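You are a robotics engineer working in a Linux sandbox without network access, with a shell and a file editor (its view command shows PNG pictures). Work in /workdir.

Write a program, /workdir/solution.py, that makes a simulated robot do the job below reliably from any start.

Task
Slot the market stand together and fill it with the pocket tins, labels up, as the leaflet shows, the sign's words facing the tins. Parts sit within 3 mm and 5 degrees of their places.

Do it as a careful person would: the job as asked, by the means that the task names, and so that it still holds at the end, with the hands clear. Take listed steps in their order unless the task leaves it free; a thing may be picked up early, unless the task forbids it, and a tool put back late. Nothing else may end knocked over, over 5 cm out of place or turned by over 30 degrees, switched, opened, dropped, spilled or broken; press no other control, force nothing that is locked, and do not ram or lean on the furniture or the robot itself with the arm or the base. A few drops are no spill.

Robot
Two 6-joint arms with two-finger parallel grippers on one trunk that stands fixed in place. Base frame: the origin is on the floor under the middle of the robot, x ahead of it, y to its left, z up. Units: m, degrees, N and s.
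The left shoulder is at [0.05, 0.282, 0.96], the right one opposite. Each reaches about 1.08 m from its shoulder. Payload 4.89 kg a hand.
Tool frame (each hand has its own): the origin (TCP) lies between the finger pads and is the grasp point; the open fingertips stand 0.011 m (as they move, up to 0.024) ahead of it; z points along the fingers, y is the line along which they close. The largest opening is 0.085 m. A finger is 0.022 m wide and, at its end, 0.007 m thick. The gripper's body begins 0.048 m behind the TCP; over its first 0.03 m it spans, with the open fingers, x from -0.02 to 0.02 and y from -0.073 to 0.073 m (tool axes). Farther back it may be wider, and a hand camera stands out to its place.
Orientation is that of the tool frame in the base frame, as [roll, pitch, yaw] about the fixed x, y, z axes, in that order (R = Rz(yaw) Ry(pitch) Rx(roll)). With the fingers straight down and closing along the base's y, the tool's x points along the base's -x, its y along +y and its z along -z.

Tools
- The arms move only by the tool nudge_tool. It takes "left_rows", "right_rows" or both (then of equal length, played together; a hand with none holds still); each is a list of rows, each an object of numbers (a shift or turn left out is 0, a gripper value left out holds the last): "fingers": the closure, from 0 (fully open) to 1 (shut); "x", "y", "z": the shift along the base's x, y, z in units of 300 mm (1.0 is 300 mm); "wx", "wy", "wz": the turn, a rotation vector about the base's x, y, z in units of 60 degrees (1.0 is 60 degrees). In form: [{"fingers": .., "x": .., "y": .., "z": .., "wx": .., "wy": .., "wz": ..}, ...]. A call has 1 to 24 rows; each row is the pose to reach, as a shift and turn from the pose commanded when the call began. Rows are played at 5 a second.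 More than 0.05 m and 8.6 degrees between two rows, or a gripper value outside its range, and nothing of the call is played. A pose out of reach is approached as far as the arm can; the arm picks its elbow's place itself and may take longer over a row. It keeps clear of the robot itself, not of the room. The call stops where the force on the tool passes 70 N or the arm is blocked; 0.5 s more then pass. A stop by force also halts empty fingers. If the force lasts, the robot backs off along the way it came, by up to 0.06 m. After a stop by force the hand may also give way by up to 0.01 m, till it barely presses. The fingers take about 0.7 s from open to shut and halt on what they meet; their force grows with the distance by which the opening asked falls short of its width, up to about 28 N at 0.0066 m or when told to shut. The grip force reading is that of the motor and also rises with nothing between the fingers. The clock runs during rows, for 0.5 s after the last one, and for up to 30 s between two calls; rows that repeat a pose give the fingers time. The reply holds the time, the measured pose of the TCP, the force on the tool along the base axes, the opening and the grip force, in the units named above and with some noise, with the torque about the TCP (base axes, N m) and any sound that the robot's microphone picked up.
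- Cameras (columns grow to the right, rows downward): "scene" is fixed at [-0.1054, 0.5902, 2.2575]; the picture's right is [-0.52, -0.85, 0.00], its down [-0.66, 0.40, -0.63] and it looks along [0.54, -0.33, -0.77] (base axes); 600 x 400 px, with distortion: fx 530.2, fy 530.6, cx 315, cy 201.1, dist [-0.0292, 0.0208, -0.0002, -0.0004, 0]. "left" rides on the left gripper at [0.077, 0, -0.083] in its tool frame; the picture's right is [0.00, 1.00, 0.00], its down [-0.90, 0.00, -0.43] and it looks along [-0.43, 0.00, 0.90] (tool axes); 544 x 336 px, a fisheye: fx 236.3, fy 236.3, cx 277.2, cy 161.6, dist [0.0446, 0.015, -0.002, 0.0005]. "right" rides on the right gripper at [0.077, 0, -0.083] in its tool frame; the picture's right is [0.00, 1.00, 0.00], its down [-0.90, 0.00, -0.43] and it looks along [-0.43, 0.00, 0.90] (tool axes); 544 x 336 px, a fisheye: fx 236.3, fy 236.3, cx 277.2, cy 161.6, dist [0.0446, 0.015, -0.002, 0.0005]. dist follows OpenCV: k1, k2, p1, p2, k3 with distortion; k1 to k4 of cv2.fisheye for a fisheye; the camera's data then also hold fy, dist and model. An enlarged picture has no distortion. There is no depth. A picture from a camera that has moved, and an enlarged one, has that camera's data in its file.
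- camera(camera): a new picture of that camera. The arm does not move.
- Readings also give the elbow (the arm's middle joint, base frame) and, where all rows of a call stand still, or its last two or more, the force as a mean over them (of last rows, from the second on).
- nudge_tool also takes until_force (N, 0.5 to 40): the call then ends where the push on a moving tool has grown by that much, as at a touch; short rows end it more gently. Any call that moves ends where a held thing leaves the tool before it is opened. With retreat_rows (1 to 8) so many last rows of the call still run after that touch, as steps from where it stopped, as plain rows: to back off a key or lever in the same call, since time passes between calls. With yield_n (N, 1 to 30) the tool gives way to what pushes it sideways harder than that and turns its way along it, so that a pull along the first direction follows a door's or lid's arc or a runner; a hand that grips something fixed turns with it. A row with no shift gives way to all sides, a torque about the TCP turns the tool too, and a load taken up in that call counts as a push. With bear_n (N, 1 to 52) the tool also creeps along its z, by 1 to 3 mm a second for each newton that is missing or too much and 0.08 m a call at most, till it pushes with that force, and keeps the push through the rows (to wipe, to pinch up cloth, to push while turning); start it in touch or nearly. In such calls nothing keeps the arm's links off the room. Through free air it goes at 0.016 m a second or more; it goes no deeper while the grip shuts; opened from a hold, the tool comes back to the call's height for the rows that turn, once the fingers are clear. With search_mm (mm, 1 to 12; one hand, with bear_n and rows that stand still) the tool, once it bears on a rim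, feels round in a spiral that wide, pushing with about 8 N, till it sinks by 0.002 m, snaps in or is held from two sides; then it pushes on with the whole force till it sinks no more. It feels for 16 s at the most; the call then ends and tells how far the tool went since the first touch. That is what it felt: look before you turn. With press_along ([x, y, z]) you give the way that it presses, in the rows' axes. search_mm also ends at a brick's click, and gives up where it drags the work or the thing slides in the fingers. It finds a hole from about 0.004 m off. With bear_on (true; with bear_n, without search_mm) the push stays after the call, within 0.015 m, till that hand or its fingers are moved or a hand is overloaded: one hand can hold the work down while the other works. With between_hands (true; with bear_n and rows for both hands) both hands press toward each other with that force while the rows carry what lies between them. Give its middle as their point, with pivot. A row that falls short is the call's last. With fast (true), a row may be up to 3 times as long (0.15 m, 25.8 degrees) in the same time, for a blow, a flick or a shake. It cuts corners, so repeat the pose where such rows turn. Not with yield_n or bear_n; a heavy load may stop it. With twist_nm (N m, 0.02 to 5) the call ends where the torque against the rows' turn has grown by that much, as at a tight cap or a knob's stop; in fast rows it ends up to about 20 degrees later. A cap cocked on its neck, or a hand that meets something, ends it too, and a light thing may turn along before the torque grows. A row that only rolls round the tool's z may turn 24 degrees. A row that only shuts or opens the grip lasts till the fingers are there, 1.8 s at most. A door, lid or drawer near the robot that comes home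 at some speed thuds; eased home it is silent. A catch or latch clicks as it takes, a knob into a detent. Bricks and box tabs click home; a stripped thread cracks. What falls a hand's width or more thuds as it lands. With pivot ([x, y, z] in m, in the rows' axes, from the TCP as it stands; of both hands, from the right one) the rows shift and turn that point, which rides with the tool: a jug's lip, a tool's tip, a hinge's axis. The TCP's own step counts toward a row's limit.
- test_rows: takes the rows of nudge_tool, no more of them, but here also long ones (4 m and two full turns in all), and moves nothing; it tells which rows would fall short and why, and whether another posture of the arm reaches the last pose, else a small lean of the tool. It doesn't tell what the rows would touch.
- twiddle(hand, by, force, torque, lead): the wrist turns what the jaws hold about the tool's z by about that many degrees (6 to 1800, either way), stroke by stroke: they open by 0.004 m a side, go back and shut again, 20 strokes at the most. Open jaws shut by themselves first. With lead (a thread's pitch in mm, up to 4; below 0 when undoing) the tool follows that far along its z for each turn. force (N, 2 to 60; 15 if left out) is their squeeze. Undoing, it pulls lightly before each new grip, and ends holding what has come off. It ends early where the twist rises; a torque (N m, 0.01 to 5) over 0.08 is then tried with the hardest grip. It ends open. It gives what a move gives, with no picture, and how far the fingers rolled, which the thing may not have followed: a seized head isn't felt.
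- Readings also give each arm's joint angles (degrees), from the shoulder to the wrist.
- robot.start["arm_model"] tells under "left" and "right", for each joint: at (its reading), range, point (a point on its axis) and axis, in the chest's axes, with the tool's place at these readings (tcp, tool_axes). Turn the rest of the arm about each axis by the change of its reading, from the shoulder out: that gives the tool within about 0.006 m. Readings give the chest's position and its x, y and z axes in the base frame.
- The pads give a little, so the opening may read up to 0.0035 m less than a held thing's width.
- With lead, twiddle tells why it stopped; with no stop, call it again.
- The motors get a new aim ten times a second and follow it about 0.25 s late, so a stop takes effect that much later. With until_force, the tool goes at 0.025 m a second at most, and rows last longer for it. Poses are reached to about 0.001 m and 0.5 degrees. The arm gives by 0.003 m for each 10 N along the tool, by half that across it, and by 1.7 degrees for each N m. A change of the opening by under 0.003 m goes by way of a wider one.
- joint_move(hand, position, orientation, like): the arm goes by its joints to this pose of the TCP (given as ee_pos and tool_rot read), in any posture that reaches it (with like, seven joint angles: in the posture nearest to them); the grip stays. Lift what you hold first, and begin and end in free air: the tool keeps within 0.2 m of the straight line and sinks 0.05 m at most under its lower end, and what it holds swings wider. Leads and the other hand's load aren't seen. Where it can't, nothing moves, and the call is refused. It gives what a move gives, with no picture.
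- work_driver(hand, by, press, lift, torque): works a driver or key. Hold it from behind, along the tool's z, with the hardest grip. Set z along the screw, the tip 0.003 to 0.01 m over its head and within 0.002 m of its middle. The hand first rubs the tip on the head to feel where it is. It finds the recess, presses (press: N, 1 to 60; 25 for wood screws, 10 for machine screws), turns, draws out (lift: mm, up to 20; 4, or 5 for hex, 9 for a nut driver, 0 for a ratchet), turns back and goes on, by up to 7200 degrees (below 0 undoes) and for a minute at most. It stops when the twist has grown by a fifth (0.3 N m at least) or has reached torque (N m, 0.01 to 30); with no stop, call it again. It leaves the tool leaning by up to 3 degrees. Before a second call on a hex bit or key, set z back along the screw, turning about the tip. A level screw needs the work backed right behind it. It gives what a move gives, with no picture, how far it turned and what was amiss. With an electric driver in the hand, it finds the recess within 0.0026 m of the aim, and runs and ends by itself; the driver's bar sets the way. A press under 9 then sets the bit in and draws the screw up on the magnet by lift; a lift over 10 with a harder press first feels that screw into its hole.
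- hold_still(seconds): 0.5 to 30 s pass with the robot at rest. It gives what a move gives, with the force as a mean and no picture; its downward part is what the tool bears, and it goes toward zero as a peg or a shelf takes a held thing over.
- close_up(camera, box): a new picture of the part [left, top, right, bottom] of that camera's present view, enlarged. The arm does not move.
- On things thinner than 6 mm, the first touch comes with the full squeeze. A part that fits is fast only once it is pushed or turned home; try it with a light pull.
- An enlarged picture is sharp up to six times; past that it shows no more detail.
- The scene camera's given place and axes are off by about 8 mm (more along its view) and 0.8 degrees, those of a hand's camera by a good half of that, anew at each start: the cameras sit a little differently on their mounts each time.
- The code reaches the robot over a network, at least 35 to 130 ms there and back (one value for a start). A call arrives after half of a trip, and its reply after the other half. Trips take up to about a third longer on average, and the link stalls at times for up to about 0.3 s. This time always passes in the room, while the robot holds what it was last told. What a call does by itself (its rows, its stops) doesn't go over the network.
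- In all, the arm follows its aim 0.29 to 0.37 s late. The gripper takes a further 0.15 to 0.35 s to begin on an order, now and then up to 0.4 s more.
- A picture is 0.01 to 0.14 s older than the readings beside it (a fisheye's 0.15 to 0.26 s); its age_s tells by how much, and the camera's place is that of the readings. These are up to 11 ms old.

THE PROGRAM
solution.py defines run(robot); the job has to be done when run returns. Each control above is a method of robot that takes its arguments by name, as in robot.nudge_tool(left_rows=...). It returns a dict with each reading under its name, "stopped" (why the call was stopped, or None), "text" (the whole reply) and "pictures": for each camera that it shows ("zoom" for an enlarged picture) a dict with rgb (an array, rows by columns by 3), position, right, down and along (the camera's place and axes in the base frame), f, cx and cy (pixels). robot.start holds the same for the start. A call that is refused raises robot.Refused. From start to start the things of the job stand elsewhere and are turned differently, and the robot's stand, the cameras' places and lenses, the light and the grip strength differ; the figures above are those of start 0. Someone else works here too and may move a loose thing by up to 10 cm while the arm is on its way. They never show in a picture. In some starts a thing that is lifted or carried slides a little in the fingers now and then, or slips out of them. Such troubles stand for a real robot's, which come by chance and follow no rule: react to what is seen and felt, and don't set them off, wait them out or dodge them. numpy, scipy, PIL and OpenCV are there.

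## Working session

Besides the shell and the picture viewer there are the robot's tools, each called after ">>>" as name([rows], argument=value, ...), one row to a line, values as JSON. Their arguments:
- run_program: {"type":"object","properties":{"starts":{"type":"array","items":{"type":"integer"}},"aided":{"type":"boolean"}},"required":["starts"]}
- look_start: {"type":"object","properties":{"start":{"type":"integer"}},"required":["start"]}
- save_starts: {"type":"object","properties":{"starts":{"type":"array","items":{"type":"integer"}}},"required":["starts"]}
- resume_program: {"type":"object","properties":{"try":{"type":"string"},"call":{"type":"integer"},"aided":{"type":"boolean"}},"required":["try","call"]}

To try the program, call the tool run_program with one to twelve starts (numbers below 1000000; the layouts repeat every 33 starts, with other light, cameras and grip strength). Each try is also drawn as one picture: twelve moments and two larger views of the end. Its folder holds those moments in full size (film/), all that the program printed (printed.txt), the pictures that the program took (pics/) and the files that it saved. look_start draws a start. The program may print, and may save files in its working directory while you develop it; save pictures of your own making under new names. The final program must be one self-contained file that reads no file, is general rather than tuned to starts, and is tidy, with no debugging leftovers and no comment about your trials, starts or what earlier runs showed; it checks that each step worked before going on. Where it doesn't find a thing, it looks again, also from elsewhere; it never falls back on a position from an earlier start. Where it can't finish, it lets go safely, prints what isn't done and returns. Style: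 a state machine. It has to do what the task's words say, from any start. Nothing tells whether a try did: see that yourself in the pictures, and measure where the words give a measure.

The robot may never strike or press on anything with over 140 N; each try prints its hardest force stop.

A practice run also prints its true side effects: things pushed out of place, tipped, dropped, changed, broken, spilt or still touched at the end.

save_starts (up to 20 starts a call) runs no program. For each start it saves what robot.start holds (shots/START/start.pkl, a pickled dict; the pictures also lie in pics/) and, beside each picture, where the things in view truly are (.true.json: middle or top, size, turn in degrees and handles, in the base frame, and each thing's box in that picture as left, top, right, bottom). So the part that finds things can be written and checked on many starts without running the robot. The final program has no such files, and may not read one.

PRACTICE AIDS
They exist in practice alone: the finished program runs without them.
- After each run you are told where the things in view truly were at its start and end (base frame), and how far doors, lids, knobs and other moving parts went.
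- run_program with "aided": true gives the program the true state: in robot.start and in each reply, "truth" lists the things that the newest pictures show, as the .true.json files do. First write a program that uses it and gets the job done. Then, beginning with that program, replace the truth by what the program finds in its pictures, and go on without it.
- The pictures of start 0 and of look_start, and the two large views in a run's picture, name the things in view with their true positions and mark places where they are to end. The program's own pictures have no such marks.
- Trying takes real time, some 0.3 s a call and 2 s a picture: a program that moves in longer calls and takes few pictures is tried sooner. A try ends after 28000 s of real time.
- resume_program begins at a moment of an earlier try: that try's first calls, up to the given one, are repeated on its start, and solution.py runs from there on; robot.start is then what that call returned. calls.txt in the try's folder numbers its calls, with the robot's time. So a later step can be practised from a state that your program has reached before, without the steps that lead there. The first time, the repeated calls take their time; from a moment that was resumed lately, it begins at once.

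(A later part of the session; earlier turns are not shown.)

>>> run_program(starts=[300,301,302,303,304,305,306,307,308,309,310,311])

```text
start 300: the program ran to its end; ended at 727 s after 350 calls; force stops 0; side effects: none; picture: runs/031_start300/film.png
truly, at the start (base frame, m): stand plinth middle [0.838, 0.002, 0.751], turned -90.0 degrees; stepped side middle [0.837, -0.357, 0.825], turned -90.0 degrees; stepped side middle [0.837, -0.409, 0.825], turned -90.0 degrees; tin shelf middle [0.807, 0.401, 0.762], turned 8.0 degrees; calendula pocket tin middle [0.767, -0.298, 0.758], turned 128.0 degrees; calendula pocket tin middle [0.658, -0.23, 0.749], turned -57.0 degrees; calendula pocket tin middle [0.913, -0.179, 0.758], turned -16.0 degrees; tin shelf middle [0.817, 0.324, 0.762], turned 8.0 degrees; comfrey pocket tin middle [0.67, 0.004, 0.749], turned -175.0 degrees; comfrey pocket tin middle [0.681, -0.124, 0.749], turned 177.0 degrees; comfrey pocket tin middle [0.913, -0.239, 0.758], turned 84.0 degrees; tin shelf middle [0.827, 0.246, 0.762], turned 8.0 degrees; lavender pocket tin middle [0.765, -0.208, 0.758], turned -112.0 degrees; lavender pocket tin middle [0.657, -0.342, 0.749], turned 27.0 degrees; lavender pocket tin middle [0.913, -0.299, 0.758], turned -176.0 degrees; green sign middle [0.836, 0.177, 0.78], turned 8.0 degrees
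truly, at the end (base frame, m): stand plinth middle [0.838, 0.002, 0.751], turned -90.0 degrees; stepped side middle [0.845, -0.096, 0.824], turned -90.0 degrees; stepped side middle [0.845, 0.1, 0.824], turned -90.0 degrees; tin shelf middle [0.774, 0.001, 0.787], turned -90.0 degrees; calendula pocket tin middle [0.772, 0.001, 0.797], turned 143.0 degrees; calendula pocket tin middle [0.773, 0.061, 0.797], turned -42.0 degrees; calendula pocket tin middle [0.773, -0.058, 0.797], turned -46.0 degrees; tin shelf middle [0.832, 0.001, 0.817], turned -90.0 degrees; comfrey pocket tin middle [0.831, 0.001, 0.827], turned -175.0 degrees; comfrey pocket tin middle [0.833, 0.061, 0.827], turned -168.0 degrees; comfrey pocket tin middle [0.832, -0.059, 0.827], turned 69.0 degrees; tin shelf middle [0.89, 0.002, 0.847], turned -90.0 degrees; lavender pocket tin middle [0.889, 0.002, 0.857], turned -97.0 degrees; lavender pocket tin middle [0.889, 0.061, 0.857], turned 57.0 degrees; lavender pocket tin middle [0.888, -0.059, 0.857], turned -174.0 degrees; green sign middle [0.932, 0.001, 0.899], turned -90.0 degrees
The stand is assembled and filled.
350 727s cpu 89 s

start 301: the program ran to its end; ended at 682 s after 319 calls; force stops 0; side effects: none; picture: runs/031_start301/film.png
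truly, at the start (base frame, m): stand plinth middle [0.838, -0.048, 0.751], turned -90.0 degrees; stepped side middle [0.837, -0.418, 0.825], turned -90.0 degrees; stepped side middle [0.837, -0.47, 0.825], turned -90.0 degrees; tin shelf middle [0.824, 0.336, 0.762], turned -3.0 degrees; calendula pocket tin middle [0.659, -0.035, 0.749], turned -77.0 degrees; calendula pocket tin middle [0.713, -0.373, 0.758], turned 120.0 degrees; calendula pocket tin middle [0.913, -0.24, 0.758], turned -16.0 degrees; tin shelf middle [0.82, 0.258, 0.762], turned -3.0 degrees; comfrey pocket tin middle [0.753, -0.24, 0.758], turned 10.0 degrees; comfrey pocket tin middle [0.833, -0.36, 0.758], turned 47.0 degrees; comfrey pocket tin middle [1.011, -0.361, 0.749], turned -67.0 degrees; tin shelf middle [0.816, 0.18, 0.762], turned -3.0 degrees; lavender pocket tin middle [0.833, -0.24, 0.758], turned 110.0 degrees; lavender pocket tin middle [0.661, -0.242, 0.749], turned 110.0 degrees; lavender pocket tin middle [0.673, -0.136, 0.749], turned -64.0 degrees; green sign middle [0.813, 0.11, 0.78], turned -3.0 degrees
truly, at the end (base frame, m): stand plinth middle [0.838, -0.048, 0.751], turned -90.0 degrees; stepped side middle [0.845, 0.05, 0.824], turned -90.0 degrees; stepped side middle [0.844, -0.146, 0.824], turned -90.0 degrees; tin shelf middle [0.774, -0.048, 0.787], turned -91.0 degrees; calendula pocket tin middle [0.775, 0.012, 0.797], turned -77.0 degrees; calendula pocket tin middle [0.773, -0.047, 0.797], turned 150.0 degrees; calendula pocket tin middle [0.772, -0.108, 0.797], turned -46.0 degrees; tin shelf middle [0.831, -0.048, 0.817], turned -90.0 degrees; comfrey pocket tin middle [0.831, -0.048, 0.827], turned -5.0 degrees; comfrey pocket tin middle [0.831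, 0.01, 0.827], turned 77.0 degrees; comfrey pocket tin middle [0.831, -0.108, 0.827], turned -67.0 degrees; tin shelf middle [0.89, -0.048, 0.847], turned -90.0 degrees; lavender pocket tin middle [0.89, -0.109, 0.857], turned 95.0 degrees; lavender pocket tin middle [0.89, 0.01, 0.857], turned 125.0 degrees; lavender pocket tin middle [0.89, -0.049, 0.857], turned -49.0 degrees; green sign middle [0.932, -0.049, 0.899], turned -90.0 degrees
The stand is assembled and filled.
319 682s cpu 89 s

start 302: the program ran to its end; ended at 671 s after 304 calls; force stops 0; side effects: none; picture: runs/031_start302/film.png
truly, at the start (base frame, m): stand plinth middle [0.662, 0.523, 0.751], turned -45.0 degrees; stepped side middle [0.923, 0.261, 0.825], turned -45.0 degrees; stepped side middle [0.96, 0.224, 0.825], turned -45.0 degrees; tin shelf middle [0.369, 0.785, 0.762], turned 44.0 degrees; calendula pocket tin middle [0.837, 0.342, 0.758], turned -45.0 degrees; calendula pocket tin middle [0.822, 0.243, 0.758], turned -8.0 degrees; calendula pocket tin middle [0.601, 0.335, 0.749], turned 86.0 degrees; tin shelf middle [0.423, 0.729, 0.762], turned 44.0 degrees; comfrey pocket tin middle [0.704, 0.216, 0.749], turned 100.0 degrees; comfrey pocket tin middle [0.795, 0.167, 0.754], turned 131.0 degrees; comfrey pocket tin middle [0.682, 0.294, 0.756], turned 161.0 degrees; tin shelf middle [0.478, 0.673, 0.762], turned 44.0 degrees; lavender pocket tin middle [0.794, 0.384, 0.758], turned 155.0 degrees; lavender pocket tin middle [0.78, 0.285, 0.758], turned -168.0 degrees; lavender pocket tin middle [0.936, 0.356, 0.758], turned -131.0 degrees; green sign middle [0.527, 0.623, 0.78], turned 44.0 degrees
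truly, at the end (base frame, m): stand plinth middle [0.662, 0.523, 0.751], turned -45.0 degrees; stepped side middle [0.597, 0.598, 0.824], turned -45.0 degrees; stepped side middle [0.736, 0.459, 0.824], turned -45.0 degrees; tin shelf middle [0.616, 0.478, 0.787], turned -45.0 degrees; calendula pocket tin middle [0.658, 0.435, 0.797], turned -30.0 degrees; calendula pocket tin middle [0.616, 0.478, 0.797], turned 52.0 degrees; calendula pocket tin middle [0.573, 0.52, 0.797], turned 116.0 degrees; tin shelf middle [0.658, 0.519, 0.817], turned -45.0 degrees; comfrey pocket tin middle [0.614, 0.561, 0.827], turned 131.0 degrees; comfrey pocket tin middle [0.7, 0.477, 0.827], turned 160.0 degrees; comfrey pocket tin middle [0.657, 0.519, 0.827], turned -171.0 degrees; tin shelf middle [0.698, 0.56, 0.847], turned -45.0 degrees; lavender pocket tin middle [0.698, 0.56, 0.857], turned -160.0 degrees; lavender pocket tin middle [0.656, 0.603, 0.857], turned -108.0 degrees; lavender pocket tin middle [0.74, 0.518, 0.857], turned -116.0 degrees; green sign middle [0.729, 0.589, 0.899], turned -45.0 degrees
The stand is assembled and filled.
304 671s cpu 86 s

start 303: the program ran to its end; ended at 682 s after 322 calls; force stops 0; side effects: none; picture: runs/031_start303/film.png
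truly, at the start (base frame, m): stand plinth middle [0.838, 0.002, 0.751], turned -90.0 degrees; stepped side middle [0.823, -0.365, 0.825], turned -92.0 degrees; stepped side middle [0.822, -0.417, 0.825], turned -92.0 degrees; tin shelf middle [0.823, 0.411, 0.762], turned -2.0 degrees; calendula pocket tin middle [0.823, -0.247, 0.758], turned -92.0 degrees; calendula pocket tin middle [0.727, -0.243, 0.758], turned 69.0 degrees; calendula pocket tin middle [0.904, -0.189, 0.758], turned -18.0 degrees; tin shelf middle [0.82, 0.333, 0.762], turned -2.0 degrees; comfrey pocket tin middle [0.67, -0.311, 0.754], turned -126.0 degrees; comfrey pocket tin middle [0.821, -0.307, 0.758], turned 45.0 degrees; comfrey pocket tin middle [0.903, -0.249, 0.758], turned 82.0 degrees; tin shelf middle [0.817, 0.255, 0.762], turned -2.0 degrees; lavender pocket tin middle [0.77, -0.179, 0.758], turned -86.0 degrees; lavender pocket tin middle [0.673, -0.173, 0.754], turned -19.0 degrees; lavender pocket tin middle [0.901, -0.309, 0.758], turned -178.0 degrees; green sign middle [0.815, 0.185, 0.78], turned -2.0 degrees
truly, at the end (base frame, m): stand plinth middle [0.838, 0.002, 0.751], turned -90.0 degrees; stepped side middle [0.845, -0.096, 0.824], turned -90.0 degrees; stepped side middle [0.845, 0.1, 0.824], turned -90.0 degrees; tin shelf middle [0.773, 0.002, 0.787], turned -90.0 degrees; calendula pocket tin middle [0.773, 0.002, 0.797], turned -76.0 degrees; calendula pocket tin middle [0.773, 0.062, 0.797], turned 84.0 degrees; calendula pocket tin middle [0.773, -0.059, 0.797], turned -63.0 degrees; tin shelf middle [0.832, 0.002, 0.817], turned -90.0 degrees; comfrey pocket tin middle [0.832, 0.062, 0.827], turned -110.0 degrees; comfrey pocket tin middle [0.831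, 0.002, 0.827], turned 60.0 degrees; comfrey pocket tin middle [0.832, -0.058, 0.827], turned 113.0 degrees; tin shelf middle [0.89, 0.002, 0.847], turned -90.0 degrees; lavender pocket tin middle [0.892, 0.002, 0.857], turned -70.0 degrees; lavender pocket tin middle [0.889, 0.061, 0.857], turned -17.0 degrees; lavender pocket tin middle [0.89, -0.058, 0.857], turned 168.0 degrees; green sign middle [0.932, 0.001, 0.899], turned -90.0 degrees
The stand is assembled and filled.
322 682s cpu 96 s

start 304: the program ran to its end; ended at 634 s after 307 calls; force stops 0; side effects: none; picture: runs/031_start304/film.png
truly, at the start (base frame, m): stand plinth middle [0.838, -0.048, 0.751], turned -90.0 degrees; stepped side middle [0.837, -0.418, 0.825], turned -90.0 degrees; stepped side middle [0.837, -0.47, 0.825], turned -90.0 degrees; tin shelf middle [0.833, 0.356, 0.762], turned 0.0 degrees; calendula pocket tin middle [0.752, -0.34, 0.758], turned -131.0 degrees; calendula pocket tin middle [0.639, -0.344, 0.749], turned -80.0 degrees; calendula pocket tin middle [0.664, -0.18, 0.749], turned 60.0 degrees; tin shelf middle [0.833, 0.278, 0.762], turned 0.0 degrees; comfrey pocket tin middle [0.793, -0.22, 0.758], turned 118.0 degrees; comfrey pocket tin middle [0.833, -0.36, 0.758], turned 47.0 degrees; comfrey pocket tin middle [0.913, -0.3, 0.758], turned 84.0 degrees; tin shelf middle [0.833, 0.2, 0.762], turned 0.0 degrees; lavender pocket tin middle [0.654, -0.258, 0.749], turned 147.0 degrees; lavender pocket tin middle [0.692, -0.437, 0.757], turned 61.0 degrees; lavender pocket tin middle [1.01, -0.405, 0.749], turned 5.0 degrees; green sign middle [0.833, 0.13, 0.78], turned 0.0 degrees
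truly, at the end (base frame, m): stand plinth middle [0.838, -0.048, 0.751], turned -90.0 degrees; stepped side middle [0.844, 0.05, 0.824], turned -90.0 degrees; stepped side middle [0.844, -0.146, 0.824], turned -90.0 degrees; tin shelf middle [0.773, -0.048, 0.787], turned -90.0 degrees; calendula pocket tin middle [0.773, -0.108, 0.797], turned -101.0 degrees; calendula pocket tin middle [0.773, 0.012, 0.797], turned -66.0 degrees; calendula pocket tin middle [0.772, -0.048, 0.797], turned 74.0 degrees; tin shelf middle [0.832, -0.048, 0.817], turned -90.0 degrees; comfrey pocket tin middle [0.831, 0.012, 0.827], turned 118.0 degrees; comfrey pocket tin middle [0.831, -0.048, 0.827], turned 76.0 degrees; comfrey pocket tin middle [0.831, -0.108, 0.827], turned 84.0 degrees; tin shelf middle [0.89, -0.048, 0.847], turned -90.0 degrees; lavender pocket tin middle [0.89, -0.048, 0.857], turned 162.0 degrees; lavender pocket tin middle [0.889, 0.012, 0.857], turned 88.0 degrees; lavender pocket tin middle [0.889, -0.108, 0.857], turned -11.0 degrees; green sign middle [0.931, -0.049, 0.899], turned -90.0 degrees
The stand is assembled and filled.
307 634s cpu 79 s

start 305: the program ran to its end; ended at 675 s after 318 calls; force stops 0; side effects: none; picture: runs/031_start305/film.png
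truly, at the start (base frame, m): stand plinth middle [0.888, -0.048, 0.751], turned -90.0 degrees; stepped side middle [0.887, -0.418, 0.825], turned -90.0 degrees; stepped side middle [0.887, -0.47, 0.825], turned -90.0 degrees; tin shelf middle [0.878, 0.361, 0.762], turned -4.0 degrees; calendula pocket tin middle [0.883, -0.3, 0.758], turned -90.0 degrees; calendula pocket tin middle [0.69, -0.331, 0.749], turned -94.0 degrees; calendula pocket tin middle [0.706, -0.168, 0.749], turned 157.0 degrees; tin shelf middle [0.872, 0.283, 0.762], turned -4.0 degrees; comfrey pocket tin middle [0.806, -0.2, 0.756], turned 83.0 degrees; comfrey pocket tin middle [0.883, -0.36, 0.758], turned 47.0 degrees; comfrey pocket tin middle [0.694, 0.007, 0.749], turned -100.0 degrees; tin shelf middle [0.867, 0.206, 0.762], turned -4.0 degrees; lavender pocket tin middle [0.869, -0.238, 0.758], turned -83.0 degrees; lavender pocket tin middle [0.736, -0.259, 0.755], turned -120.0 degrees; lavender pocket tin middle [0.803, -0.341, 0.758], turned -55.0 degrees; green sign middle [0.861, 0.136, 0.78], turned -4.0 degrees
truly, at the end (base frame, m): stand plinth middle [0.888, -0.048, 0.751], turned -90.0 degrees; stepped side middle [0.895, 0.05, 0.824], turned -90.0 degrees; stepped side middle [0.895, -0.146, 0.824], turned -90.0 degrees; tin shelf middle [0.824, -0.048, 0.787], turned -90.0 degrees; calendula pocket tin middle [0.823, -0.109, 0.797], turned -120.0 degrees; calendula pocket tin middle [0.823, -0.049, 0.797], turned -79.0 degrees; calendula pocket tin middle [0.824, 0.012, 0.797], turned 172.0 degrees; tin shelf middle [0.882, -0.048, 0.817], turned -90.0 degrees; comfrey pocket tin middle [0.882, -0.107, 0.827], turned 24.0 degrees; comfrey pocket tin middle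 [0.882, -0.048, 0.827], turned 77.0 degrees; comfrey pocket tin middle [0.882, 0.012, 0.827], turned -100.0 degrees; tin shelf middle [0.94, -0.049, 0.847], turned 90.0 degrees; lavender pocket tin middle [0.941, 0.011, 0.857], turned -53.0 degrees; lavender pocket tin middle [0.94, -0.109, 0.857], turned -121.0 degrees; lavender pocket tin middle [0.941, -0.048, 0.857], turned -25.0 degrees; green sign middle [0.982, -0.049, 0.899], turned -90.0 degrees
The stand is assembled and filled.
318 675s cpu 96 s

start 306: the program ran to its end; ended at 735 s after 350 calls; force stops 0; side effects: none; picture: runs/031_start306/film.png
truly, at the start (base frame, m): stand plinth middle [0.838, 0.002, 0.751], turned -90.0 degrees; stepped side middle [0.837, -0.368, 0.825], turned -90.0 degrees; stepped side middle [0.837, -0.42, 0.825], turned -90.0 degrees; tin shelf middle [0.804, 0.41, 0.762], turned 8.0 degrees; calendula pocket tin middle [0.65, -0.004, 0.749], turned -72.0 degrees; calendula pocket tin middle [0.689, -0.355, 0.756], turned 166.0 degrees; calendula pocket tin middle [0.913, -0.19, 0.758], turned -16.0 degrees; tin shelf middle [0.815, 0.333, 0.762], turned 8.0 degrees; comfrey pocket tin middle [0.651, -0.274, 0.749], turned -98.0 degrees; comfrey pocket tin middle [0.716, -0.16, 0.758], turned 105.0 degrees; comfrey pocket tin middle [0.913, -0.25, 0.758], turned 84.0 degrees; tin shelf middle [0.825, 0.256, 0.762], turned 8.0 degrees; lavender pocket tin middle [0.784, -0.173, 0.758], turned -108.0 degrees; lavender pocket tin middle [0.753, -0.25, 0.758], turned 147.0 degrees; lavender pocket tin middle [0.913, -0.31, 0.758], turned -176.0 degrees; green sign middle [0.835, 0.186, 0.78], turned 8.0 degrees
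truly, at the end (base frame, m): stand plinth middle [0.838, 0.002, 0.751], turned -90.0 degrees; stepped side middle [0.845, 0.1, 0.824], turned -90.0 degrees; stepped side middle [0.844, -0.096, 0.824], turned -90.0 degrees; tin shelf middle [0.774, 0.001, 0.787], turned -90.0 degrees; calendula pocket tin middle [0.775, 0.061, 0.797], turned -72.0 degrees; calendula pocket tin middle [0.774, 0.001, 0.797], turned -163.0 degrees; calendula pocket tin middle [0.774, -0.058, 0.797], turned -61.0 degrees; tin shelf middle [0.832, 0.001, 0.817], turned -91.0 degrees; comfrey pocket tin middle [0.832, 0.061, 0.827], turned -84.0 degrees; comfrey pocket tin middle [0.831, 0.002, 0.827], turned 90.0 degrees; comfrey pocket tin middle [0.83, -0.059, 0.827], turned 69.0 degrees; tin shelf middle [0.89, 0.001, 0.847], turned -91.0 degrees; lavender pocket tin middle [0.89, 0.0, 0.857], turned -93.0 degrees; lavender pocket tin middle [0.892, 0.062, 0.857], turned 161.0 degrees; lavender pocket tin middle [0.889, -0.059, 0.857], turned -176.0 degrees; green sign middle [0.932, 0.001, 0.899], turned -90.0 degrees
The stand is assembled and filled.
350 735s cpu 111 s

start 307: the program ran to its end; ended at 704 s after 333 calls; force stops 0; side effects: none; picture: runs/031_start307/film.png
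truly, at the start (base frame, m): stand plinth middle [0.888, -0.048, 0.751], turned -90.0 degrees; stepped side middle [0.887, -0.418, 0.825], turned -90.0 degrees; stepped side middle [0.887, -0.47, 0.825], turned -90.0 degrees; tin shelf middle [0.867, 0.35, 0.762], turned 4.0 degrees; calendula pocket tin middle [0.883, -0.3, 0.758], turned -90.0 degrees; calendula pocket tin middle [0.718, 0.007, 0.749], turned 169.0 degrees; calendula pocket tin middle [0.731, -0.235, 0.754], turned 94.0 degrees; tin shelf middle [0.873, 0.272, 0.762], turned 4.0 degrees; comfrey pocket tin middle [0.724, -0.164, 0.749], turned 120.0 degrees; comfrey pocket tin middle [0.822, -0.341, 0.758], turned -96.0 degrees; comfrey pocket tin middle [0.963, -0.3, 0.758], turned 84.0 degrees; tin shelf middle [0.878, 0.194, 0.762], turned 4.0 degrees; lavender pocket tin middle [0.71, -0.3, 0.749], turned -111.0 degrees; lavender pocket tin middle [0.827, -0.213, 0.758], turned -23.0 degrees; lavender pocket tin middle [0.963, -0.36, 0.758], turned -176.0 degrees; green sign middle [0.884, 0.124, 0.78], turned 4.0 degrees
truly, at the end (base frame, m): stand plinth middle [0.888, -0.048, 0.751], turned -90.0 degrees; stepped side middle [0.896, 0.05, 0.824], turned -90.0 degrees; stepped side middle [0.896, -0.146, 0.824], turned -90.0 degrees; tin shelf middle [0.825, -0.048, 0.787], turned -90.0 degrees; calendula pocket tin middle [0.825, -0.107, 0.797], turned -90.0 degrees; calendula pocket tin middle [0.825, -0.047, 0.797], turned 138.0 degrees; calendula pocket tin middle [0.824, 0.011, 0.797], turned 108.0 degrees; tin shelf middle [0.882, -0.049, 0.817], turned -90.0 degrees; comfrey pocket tin middle [0.882, 0.01, 0.827], turned 135.0 degrees; comfrey pocket tin middle [0.882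, -0.049, 0.827], turned -96.0 degrees; comfrey pocket tin middle [0.881, -0.109, 0.827], turned 54.0 degrees; tin shelf middle [0.941, -0.048, 0.847], turned 90.0 degrees; lavender pocket tin middle [0.94, -0.108, 0.857], turned -111.0 degrees; lavender pocket tin middle [0.94, -0.048, 0.857], turned -8.0 degrees; lavender pocket tin middle [0.941, 0.012, 0.857], turned -146.0 degrees; green sign middle [0.983, -0.049, 0.899], turned -90.0 degrees
The stand is assembled and filled.
333 704s cpu 87 s

start 308: the program ran to its end; ended at 660 s after 317 calls; force stops 0; side effects: none; picture: runs/031_start308/film.png
truly, at the start (base frame, m): stand plinth middle [0.838, -0.048, 0.751], turned -90.0 degrees; stepped side middle [0.837, -0.418, 0.825], turned -90.0 degrees; stepped side middle [0.837, -0.47, 0.825], turned -90.0 degrees; tin shelf middle [0.833, 0.34, 0.762], turned 1.0 degrees; calendula pocket tin middle [0.833, -0.3, 0.758], turned -90.0 degrees; calendula pocket tin middle [0.651, -0.406, 0.749], turned -121.0 degrees; calendula pocket tin middle [0.647, -0.144, 0.749], turned 22.0 degrees; tin shelf middle [0.834, 0.262, 0.762], turned 1.0 degrees; comfrey pocket tin middle [0.644, 0.012, 0.749], turned -140.0 degrees; comfrey pocket tin middle [0.648, -0.302, 0.749], turned -107.0 degrees; comfrey pocket tin middle [0.913, -0.3, 0.758], turned 84.0 degrees; tin shelf middle [0.835, 0.184, 0.762], turned 1.0 degrees; lavender pocket tin middle [0.833, -0.24, 0.758], turned 110.0 degrees; lavender pocket tin middle [0.651, -0.065, 0.749], turned -55.0 degrees; lavender pocket tin middle [0.743, -0.218, 0.758], turned 143.0 degrees; green sign middle [0.835, 0.114, 0.78], turned 1.0 degrees
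truly, at the end (base frame, m): stand plinth middle [0.838, -0.048, 0.751], turned -90.0 degrees; stepped side middle [0.846, 0.05, 0.824], turned -90.0 degrees; stepped side middle [0.845, -0.146, 0.824], turned -90.0 degrees; tin shelf middle [0.774, -0.049, 0.787], turned -90.0 degrees; calendula pocket tin middle [0.773, -0.11, 0.797], turned -105.0 degrees; calendula pocket tin middle [0.773, 0.011, 0.797], turned -91.0 degrees; calendula pocket tin middle [0.773, -0.05, 0.797], turned 21.0 degrees; tin shelf middle [0.832, -0.048, 0.817], turned -91.0 degrees; comfrey pocket tin middle [0.832, -0.05, 0.827], turned -140.0 degrees; comfrey pocket tin middle [0.833, 0.011, 0.827], turned -92.0 degrees; comfrey pocket tin middle [0.831, -0.109, 0.827], turned 83.0 degrees; tin shelf middle [0.891, -0.048, 0.847], turned -90.0 degrees; lavender pocket tin middle [0.89, -0.108, 0.857], turned 95.0 degrees; lavender pocket tin middle [0.892, 0.013, 0.857], turned -54.0 degrees; lavender pocket tin middle [0.891, -0.047, 0.857], turned 128.0 degrees; green sign middle [0.932, -0.049, 0.899], turned -90.0 degrees
The stand is assembled and filled.
317 660s cpu 88 s

start 309: the program ran to its end; ended at 610 s after 329 calls; force stops 0; side effects: none; picture: runs/031_start309/film.png
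truly, at the start (base frame, m): stand plinth middle [0.888, -0.048, 0.751], turned -90.0 degrees; stepped side middle [0.892, -0.411, 0.825], turned -93.0 degrees; stepped side middle [0.89, -0.462, 0.825], turned -93.0 degrees; tin shelf middle [0.869, 0.354, 0.762], turned -2.0 degrees; calendula pocket tin middle [0.894, -0.292, 0.758], turned -93.0 degrees; calendula pocket tin middle [0.798, -0.299, 0.758], turned -64.0 degrees; calendula pocket tin middle [0.977, -0.237, 0.758], turned -19.0 degrees; tin shelf middle [0.866, 0.276, 0.762], turned -2.0 degrees; comfrey pocket tin middle [0.718, 0.04, 0.749], turned 154.0 degrees; comfrey pocket tin middle [0.891, -0.352, 0.758], turned 44.0 degrees; comfrey pocket tin middle [0.974, -0.296, 0.758], turned 81.0 degrees; tin shelf middle [0.863, 0.199, 0.762], turned -2.0 degrees; lavender pocket tin middle [0.857, -0.217, 0.758], turned -158.0 degrees; lavender pocket tin middle [0.717, -0.152, 0.749], turned 125.0 degrees; lavender pocket tin middle [0.971, -0.356, 0.758], turned -179.0 degrees; green sign middle [0.86, 0.129, 0.78], turned -2.0 degrees
truly, at the end (base frame, m): stand plinth middle [0.888, -0.048, 0.751], turned -90.0 degrees; stepped side middle [0.896, -0.147, 0.824], turned -90.0 degrees; stepped side middle [0.896, 0.049, 0.824], turned -90.0 degrees; tin shelf middle [0.825, -0.049, 0.787], turned -90.0 degrees; calendula pocket tin middle [0.894, -0.292, 0.758], turned -93.0 degrees; calendula pocket tin middle [0.798, -0.299, 0.758], turned -64.0 degrees; calendula pocket tin middle [0.977, -0.236, 0.758], turned -19.0 degrees; tin shelf middle [0.883, -0.049, 0.817], turned -90.0 degrees; comfrey pocket tin middle [0.718, 0.04, 0.749], turned 154.0 degrees; comfrey pocket tin middle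 [0.891, -0.352, 0.758], turned 44.0 degrees; comfrey pocket tin middle [0.974, -0.296, 0.758], turned 81.0 degrees; tin shelf middle [0.853, 0.186, 0.762], turned 1.0 degrees; lavender pocket tin middle [0.857, -0.216, 0.758], turned -158.0 degrees; lavender pocket tin middle [0.717, -0.152, 0.749], turned 125.0 degrees; lavender pocket tin middle [0.971, -0.356, 0.758], turned -179.0 degrees; green sign middle [0.86, 0.129, 0.78], turned -2.0 degrees
Not done: top shelf, calendula tin 1, calendula tin 2, calendula tin 3, comfrey tin 1, comfrey tin 2, comfrey tin 3, lavender tin 1, lavender tin 2, lavender tin 3, sign
329 610s cpu 52 s

start 310: the program ran to its end; ended at 938 s after 380 calls; force stops 0; side effects: none; picture: runs/031_start310/film.png
truly, at the start (base frame, m): stand plinth middle [0.838, 0.002, 0.751], turned -90.0 degrees; stepped side middle [0.837, -0.368, 0.825], turned -90.0 degrees; stepped side middle [0.837, -0.42, 0.825], turned -90.0 degrees; tin shelf middle [0.804, 0.394, 0.762], turned 6.0 degrees; calendula pocket tin middle [0.772, -0.246, 0.758], turned 93.0 degrees; calendula pocket tin middle [0.714, -0.263, 0.758], turned -91.0 degrees; calendula pocket tin middle [0.913, -0.19, 0.758], turned -16.0 degrees; tin shelf middle [0.811, 0.317, 0.762], turned 6.0 degrees; comfrey pocket tin middle [0.727, -0.168, 0.758], turned -49.0 degrees; comfrey pocket tin middle [0.686, -0.368, 0.755], turned -169.0 degrees; comfrey pocket tin middle [0.652, -0.257, 0.749], turned 93.0 degrees; tin shelf middle [0.819, 0.239, 0.762], turned 6.0 degrees; lavender pocket tin middle [0.664, -0.034, 0.749], turned -27.0 degrees; lavender pocket tin middle [0.651, -0.141, 0.749], turned 60.0 degrees; lavender pocket tin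 middle [0.826, -0.167, 0.758], turned 160.0 degrees; green sign middle [0.826, 0.169, 0.78], turned 6.0 degrees
truly, at the end (base frame, m): stand plinth middle [0.838, 0.002, 0.751], turned -90.0 degrees; stepped side middle [0.845, 0.1, 0.824], turned -90.0 degrees; stepped side middle [0.844, -0.096, 0.824], turned -90.0 degrees; tin shelf middle [0.773, 0.002, 0.787], turned -90.0 degrees; calendula pocket tin middle [0.773, 0.002, 0.797], turned 108.0 degrees; calendula pocket tin middle [0.773, 0.061, 0.797], turned -105.0 degrees; calendula pocket tin middle [0.913, -0.191, 0.758], turned -16.0 degrees; tin shelf middle [0.832, 0.002, 0.817], turned -90.0 degrees; comfrey pocket tin middle [0.727, -0.169, 0.758], turned -49.0 degrees; comfrey pocket tin middle [0.686, -0.369, 0.755], turned -169.0 degrees; comfrey pocket tin middle [0.652, -0.257, 0.749], turned 93.0 degrees; tin shelf middle [0.89, 0.001, 0.847], turned -90.0 degrees; lavender pocket tin middle [0.664, -0.034, 0.749], turned -27.0 degrees; lavender pocket tin middle [0.651, -0.141, 0.749], turned 60.0 degrees; lavender pocket tin middle [0.826, -0.168, 0.758], turned 159.0 degrees; green sign middle [0.826, 0.169, 0.78], turned 6.0 degrees
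Not done: calendula tin 3, comfrey tin 1, comfrey tin 2, comfrey tin 3, lavender tin 1, lavender tin 2, lavender tin 3, sign
380 938s cpu 311 s

start 311: the program ran to its end; ended at 735 s after 341 calls; force stops 0; side effects: none; picture: runs/031_start311/film.png
truly, at the start (base frame, m): stand plinth middle [0.629, -0.556, 0.751], turned -135.0 degrees; stepped side middle [0.364, -0.824, 0.825], turned -135.0 degrees; stepped side middle [0.327, -0.861, 0.825], turned -135.0 degrees; tin shelf middle [0.894, -0.271, 0.762], turned -44.0 degrees; calendula pocket tin middle [0.445, -0.738, 0.758], turned -135.0 degrees; calendula pocket tin middle [0.279, -0.691, 0.754], turned 10.0 degrees; calendula pocket tin middle [0.474, -0.688, 0.758], turned -55.0 degrees; tin shelf middle [0.841, -0.328, 0.762], turned -44.0 degrees; comfrey pocket tin middle [0.31, -0.61, 0.749], turned -151.0 degrees; comfrey pocket tin middle [0.384, -0.538, 0.749], turned 170.0 degrees; comfrey pocket tin middle [0.501, -0.794, 0.758], turned 39.0 degrees; tin shelf middle [0.787, -0.384, 0.762], turned -44.0 degrees; lavender pocket tin middle [0.445, -0.613, 0.758], turned 177.0 degrees; lavender pocket tin middle [0.379, -0.649, 0.758], turned 131.0 degrees; lavender pocket tin middle [0.459, -0.837, 0.758], turned 139.0 degrees; green sign middle [0.738, -0.435, 0.78], turned -44.0 degrees
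truly, at the end (base frame, m): stand plinth middle [0.629, -0.556, 0.751], turned -135.0 degrees; stepped side middle [0.703, -0.491, 0.824], turned -135.0 degrees; stepped side middle [0.564, -0.63, 0.824], turned -135.0 degrees; tin shelf middle [0.583, -0.51, 0.787], turned 45.0 degrees; calendula pocket tin middle [0.54, -0.553, 0.797], turned -106.0 degrees; calendula pocket tin middle [0.625, -0.467, 0.797], turned 157.0 degrees; calendula pocket tin middle [0.584, -0.509, 0.797], turned -42.0 degrees; tin shelf middle [0.625, -0.551, 0.817], turned 45.0 degrees; comfrey pocket tin middle [0.666, -0.507, 0.827], turned 14.0 degrees; comfrey pocket tin middle [0.624, -0.549, 0.827], turned -25.0 degrees; comfrey pocket tin middle [0.582, -0.593, 0.827], turned 24.0 degrees; tin shelf middle [0.666, -0.592, 0.847], turned 45.0 degrees; lavender pocket tin middle [0.666, -0.593, 0.857], turned -168.0 degrees; lavender pocket tin middle [0.707, -0.548, 0.857], turned 146.0 degrees; lavender pocket tin middle [0.624, -0.635, 0.857], turned 141.0 degrees; green sign middle [0.696, -0.621, 0.899], turned -135.0 degrees
The stand is assembled and filled.
341 735s cpu 86 s
```

```bash
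cd /workdir && python3 sm.py 031 | cut -c1-190 | head -90; cat lg.sh; cat off.py
```

```text
031_start300 pecks 1112111111111011 {'SEARCH': 1, 'RECOVER': 1, 'CHOOSE': 18} 350 727s cpu 89 s
     284 579s HALTED stopped in row 8 (right hand): the held thing left the tool; the commanded pose is now the measured one
     299 606s in hand [ 1.1 0.1 -4.6] [-0.1 -0.8 -0. ] [93.] 51 pad right -0.1
031_start301 pecks 111211111111111 {'CHOOSE': 17} 319 682s cpu 89 s
031_start302 pecks 111111111111111 {'SEARCH': 1, 'RECOVER': 1, 'CHOOSE': 18} 304 671s cpu 86 s
     32 78s in hand [-0.4 0.4 -3.9] [ 0. 1.3 -0.3] [75. 43.] 191 pad left 0.4
     213 475s HALTED stopped in row 7 (left hand): the held thing left the tool; the commanded pose is now the measured one
031_start303 pecks 115111111111111 {'CHOOSE': 17, 'ALIGN': 16} 322 682s cpu 96 s
     45 108s in hand [ 0.5 2.3 -4.9] [ 0.1 -1.2 -0.5] [89. 80.] 364 pad right 2.3
031_start304 pecks 111111111111111 {'CHOOSE': 17} 307 634s cpu 79 s
031_start305 pecks 111111111111112 {'CHOOSE': 17, 'ALIGN': 16} 318 675s cpu 96 s
031_start306 pecks 010211111111111101 {'SEARCH': 1, 'CHOOSE': 18, 'ALIGN': 19} 350 735s cpu 111 s
     43 99s in hand [ 1.6 -1.9 -9.6] [ 0.2 -2.9 0.6] [85. 81.] 359 pad right -1.9
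     82 189s in hand [-1.1 0.1 2.7] [ 0. -0.2 0.3] [86. 74.] 319 pad right -2.0
     105 237s in hand [-1. -0.1 -3.2] [-0. -0.3 -0.2] [98.] 138 pad left -0.1
     209 441s in hand [0.1 0. 0.1] [-0. 2.8 -0. ] [98.] 48 pad right -1.7
     251 520s grasp stopped in row 7 (right hand): the force on the tool changed by as much as was asked; the commanded pose now lies on the row's line, as far along as the to
     319 668s in hand [ -1.5 -0.3 -12. ] [-0.1 -0. -0.1] [78. 84.] 226 pad left -0.2
031_start307 pecks 111111111111111 {'CHOOSE': 17} 333 704s cpu 87 s
031_start308 pecks 111111111111111 {'CHOOSE': 17} 317 660s cpu 88 s
     177 367s in hand [ 0.1 -0. 0.1] [-0. -2.6 0. ] [80.] 40 pad right 1.6
031_start309 pecks 21110 {'SEARCH': 8, 'RECOVER': 2, 'CHOOSE': 13, 'ALIGN': 4, 'REVIEW': 0} 329 610s cpu 52 s
     68 146s in hand [ 0.4 0.1 -3.5] [-0. -0. 0.3] [85. 83.] 382 pad right -1.3
     130 269s HALTED stopped in row 7 (right hand): the held thing left the tool; the commanded pose is now the measured one
     144 304s HALTED stopped in row 8 (right hand): the held thing left the tool; the commanded pose is now the measured one
     148 313s top shelf cost inf False
     178 364s top shelf cost inf False
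     208 412s top shelf cost inf False
     238 462s top shelf cost inf False
     268 510s top shelf cost inf False
     298 556s top shelf cost inf False
031_start310 pecks 115798811 {'SEARCH': 8, 'CHOOSE': 18, 'ALIGN': 19, 'REVIEW': 0} 380 938s cpu 311 s
     43 100s in hand [ 0.3 1.3 -4.2] [ 0.2 -1.2 -0.2] [88. 70.] 316 pad right 1.3
     64 154s in hand [ 1.2 -0.3 -5.7] [ 0.1 -0.5 -0.4] [92. 81.] 352 pad right 1.0
     160 329s in hand [-0.5 0.2 0.8] [ 0.4 3.4 -0.2] [92.] 154 pad left 1.7
     170 347s in hand [-0.3 0.1 0.8] [ 0.3 3.2 -0.2] [90.] 145 pad left 1.8
     180 365s in hand [-0.3 0.1 1. ] [ 0.3 3.5 -0.1] [90.] 118 pad left 1.9
     215 424s in hand [-0.1 0.1 1. ] [ 0.3 3.5 -0.1] [93.] 104 pad left 1.8
     222 438s in hand [-0.2 0.2 1.2] [ 0.2 3.7 -0.1] [85.] 63 pad left 2.0
     256 496s in hand [-0.5 0.3 0.8] [ 0.3 3.5 -0.2] [88.] 130 pad left 1.7
     266 514s in hand [-0.1 0.2 0.9] [ 0.3 3.3 -0.2] [89.] 94 pad left 1.9
     326 670s inspect ('[-89.2 -30.5 86.3] [105.2 -1.5 -76.9]', (0.19), (17))
031_start311 pecks 111111111111112 {'SEARCH': 3, 'CHOOSE': 22} 341 735s cpu 86 s
     127 276s grasp stopped in row 9 (right hand): the force on the tool changed by as much as was asked; the commanded pose now lies on the row's line, as far along as the to
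     137 293s grasp stopped in row 9 (right hand): the force on the tool changed by as much as was asked; the commanded pose now lies on the row's line, as far along as the to
     147 311s grasp stopped in row 9 (right hand): the force on the tool changed by as much as was asked; the commanded pose now lies on the row's line, as far along as the to
     209 436s inspect None
#!/bin/bash
# lg.sh run [grep pattern] : the level 0/1 log of a run
d=$(ls -d /workdir/runs/$1* | tail -1); grep -h '^[01]|' $d/log.txt | cut -c3- | grep -v ' == ' | grep -E "${2:-.}" | sed -e 's/  */ /g' -e 's/\[ /[/g' -e "s/np.float64//g" -e "s/np.int64//g"
from dev import *
import dev,glob,re
from PIL import Image
class Run:
    def __init__(s,name):
        s.dir=sorted(glob.glob('/workdir/runs/%s*'%name))[-1]; d=pickle.load(open(s.dir+'/record.pkl','rb')); s.calls,s.snaps=d['calls'],d['snaps']
        files=sorted(glob.glob(s.dir+'/pics/*_zoom.png')); zs=[i for i,c in enumerate(s.calls) if c[0]=='close_up']
        s.files=dict(zip(zs,files[-len(zs):] if zs else []))
    def job(s,call=1e9): return restore([x for x in s.snaps if x[0]<=call][-1][2],None)
    def view(s,i):
        name=s.calls[i][1]['camera']; arm=[a for a in s.job().arms if a.name==name][0]
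        pic=dict(s.calls[i][2]['pictures']['zoom']); pic['rgb']=np.array(Image.open(s.files[i]).convert('RGB'))
        arm.reading=next(c[2] for c in s.calls[:i][::-1] if c[0]=='start' or name+'_rows' in c[1])
        if hasattr(arm,'mount'): return View(pic,inverse(arm.desk)@camera_pose(pic)@inverse(arm.mount),arm.eye,arm.opening)
        return View(pic,arm.pose,arm.eye,arm.opening)
def overlay(view,items,solids=(),sc=1):
    im=cv2.resize(view.rgb,None,fx=sc,fy=sc,interpolation=cv2.INTER_CUBIC) if sc!=1 else view.rgb.copy()
    for shape,pose in items:
        index,found,_,st,scale=view.match(shape,pose,0.8*MM,solids); px=view.project(carry(pose,shape.points[index]))[0]
        ok=(st>0)&(np.linalg.norm(px-found,axis=1)<np.maximum(1.2,.6*MM*scale))
        for p,o in zip(px,ok): cv2.circle(im,tuple((((p+.5)*sc-.5)*16).astype(int)),18,(0,80,255) if o else (255,0,0),-1,cv2.LINE_AA,4)
    return im[::-1,::-1]
def crop(view,im,point,half,sc=1):
    c=view.project(np.array([point]))[0][0]; c=((view.size-1-c)+.5)*sc
    return cv2.getRectSubPix(np.ascontiguousarray(im),(2*half,2*half),tuple(map(float,c)))
def sheet(ims,cols,name='pics/m.png',sc=1):
    ims=[cv2.resize(np.ascontiguousarray(i),None,fx=sc,fy=sc,interpolation=cv2.INTER_AREA) for i in ims]
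    while len(ims)%cols: ims.append(ims[0]*0)
    cv2.imwrite(name,np.vstack([np.hstack(ims[i:i+cols]) for i in range(0,len(ims),cols)])[...,::-1])
```

```bash
cd /workdir && grep -n "top shelf" runs/031_start309/log.txt | head -3; awk -F'|' '$1<=1' runs/031_start309/log.txt | sed -n '/top shelf/,$p' | tr -s ' ' | cut -c1-170 | head -90
```

```text
245:1|118 243s top shelf cost 28.4 ('right', '[-25.1 246.8  -5.3] [-0.1 -0.1 -2.4]', '[-15.   -0.   18.3] [-180.   45. -180.]')
270:1|134 278s top shelf cost -71.1 ('right', '[-27.  245.7  -6. ] [  0.    0.1 176.4]', '[15.  -0.  18.3] [180.  45.  -0.]')
288:1|143 302s carry top shelf 3.6 [0. 0. 0.] [0. 0. 0.]
1|118 243s top shelf cost 28.4 ('right', '[-25.1 246.8 -5.3] [-0.1 -0.1 -2.4]', '[-15. -0. 18.3] [-180. 45. -180.]')
1|118 243s == INSPECT
1|121 253s inspect ('[-22.5 247.3 -5.5] [-0.1 -0.2 -2.4]', np.float64(0.89), np.int64(235))
1|121 253s == APPROACH
1|123 256s approach [-22.5 246.8 -5.4] [-0.5 -0.2 -2.1] [84. 88.] 405 [-15. 0. 18.3] [180. 45. 180.]
1|123 256s == GRASP
1|126 262s grasp None [ 0.2 -1. 1.4] [-0.1 0.3 -0.1] [-0.7 0.8 -0.7]
1|129 266s closed 52.1 35.2 [ 0.1 0.4 -0.3]
1|130 269s HALTED stopped in row 7 (right hand): the held thing left the tool; the commanded pose is now the measured one
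1|130 269s == RECOVER
1|131 270s == SEARCH
1|134 278s found shelf [-27. 245.7 -6. ] [ 0. 0.1 176.4] 1.00 265
1|134 278s == CHOOSE
1|134 278s top shelf cost -71.1 ('right', '[-27. 245.7 -6. ] [ 0. 0.1 176.4]', '[15. -0. 18.3] [180. 45. -0.]')
1|134 278s == INSPECT
1|137 289s inspect ('[-24.8 246.4 -6.1] [ 0.1 0.2 176.9]', np.float64(0.89), np.int64(237))
1|137 289s == APPROACH
1|139 293s approach [-25.1 245.8 -5.4] [ 0.4 -0. 177. ] [90. 89.] 425 [15. 0. 18.3] [180. 45. -0.]
1|139 293s == GRASP
1|141 298s grasp None [ 0.7 -0.1 -0. ] [-0. -0.2 -0.2] [ 0.3 -1.1 1.2]
1|142 300s closed 52.0 35.2 [0.8 0.1 0.2]
1|143 302s lifted 52.0 [ 0.2 -0. -0.9]
1|143 302s == CARRY
1|143 302s carry top shelf 3.6 [0. 0. 0.] [0. 0. 0.]
1|144 304s HALTED stopped in row 8 (right hand): the held thing left the tool; the commanded pose is now the measured one
1|144 304s == RECOVER
1|145 306s == SEARCH
1|148 313s found shelf [-34.4 234.3 -4.6] [ 0. 0.1 -179.5] 0.95 252
1|148 313s == CHOOSE
1|148 313s top shelf cost inf False
1|148 313s == SEARCH
1|178 364s == CHOOSE
1|178 364s top shelf cost inf False
1|178 364s == SEARCH
1|208 412s == CHOOSE
1|208 412s top shelf cost inf False
1|208 412s == SEARCH
1|238 462s == CHOOSE
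1|238 462s top shelf cost inf False
1|238 462s == SEARCH
1|268 510s == CHOOSE
1|268 510s top shelf cost inf False
1|268 510s == SEARCH
1|298 556s == CHOOSE
1|298 556s top shelf cost inf False
1|298 556s == SEARCH
1|328 606s == CHOOSE
1|328 606s == FINISH
0|329 610s cpu 52 s
```

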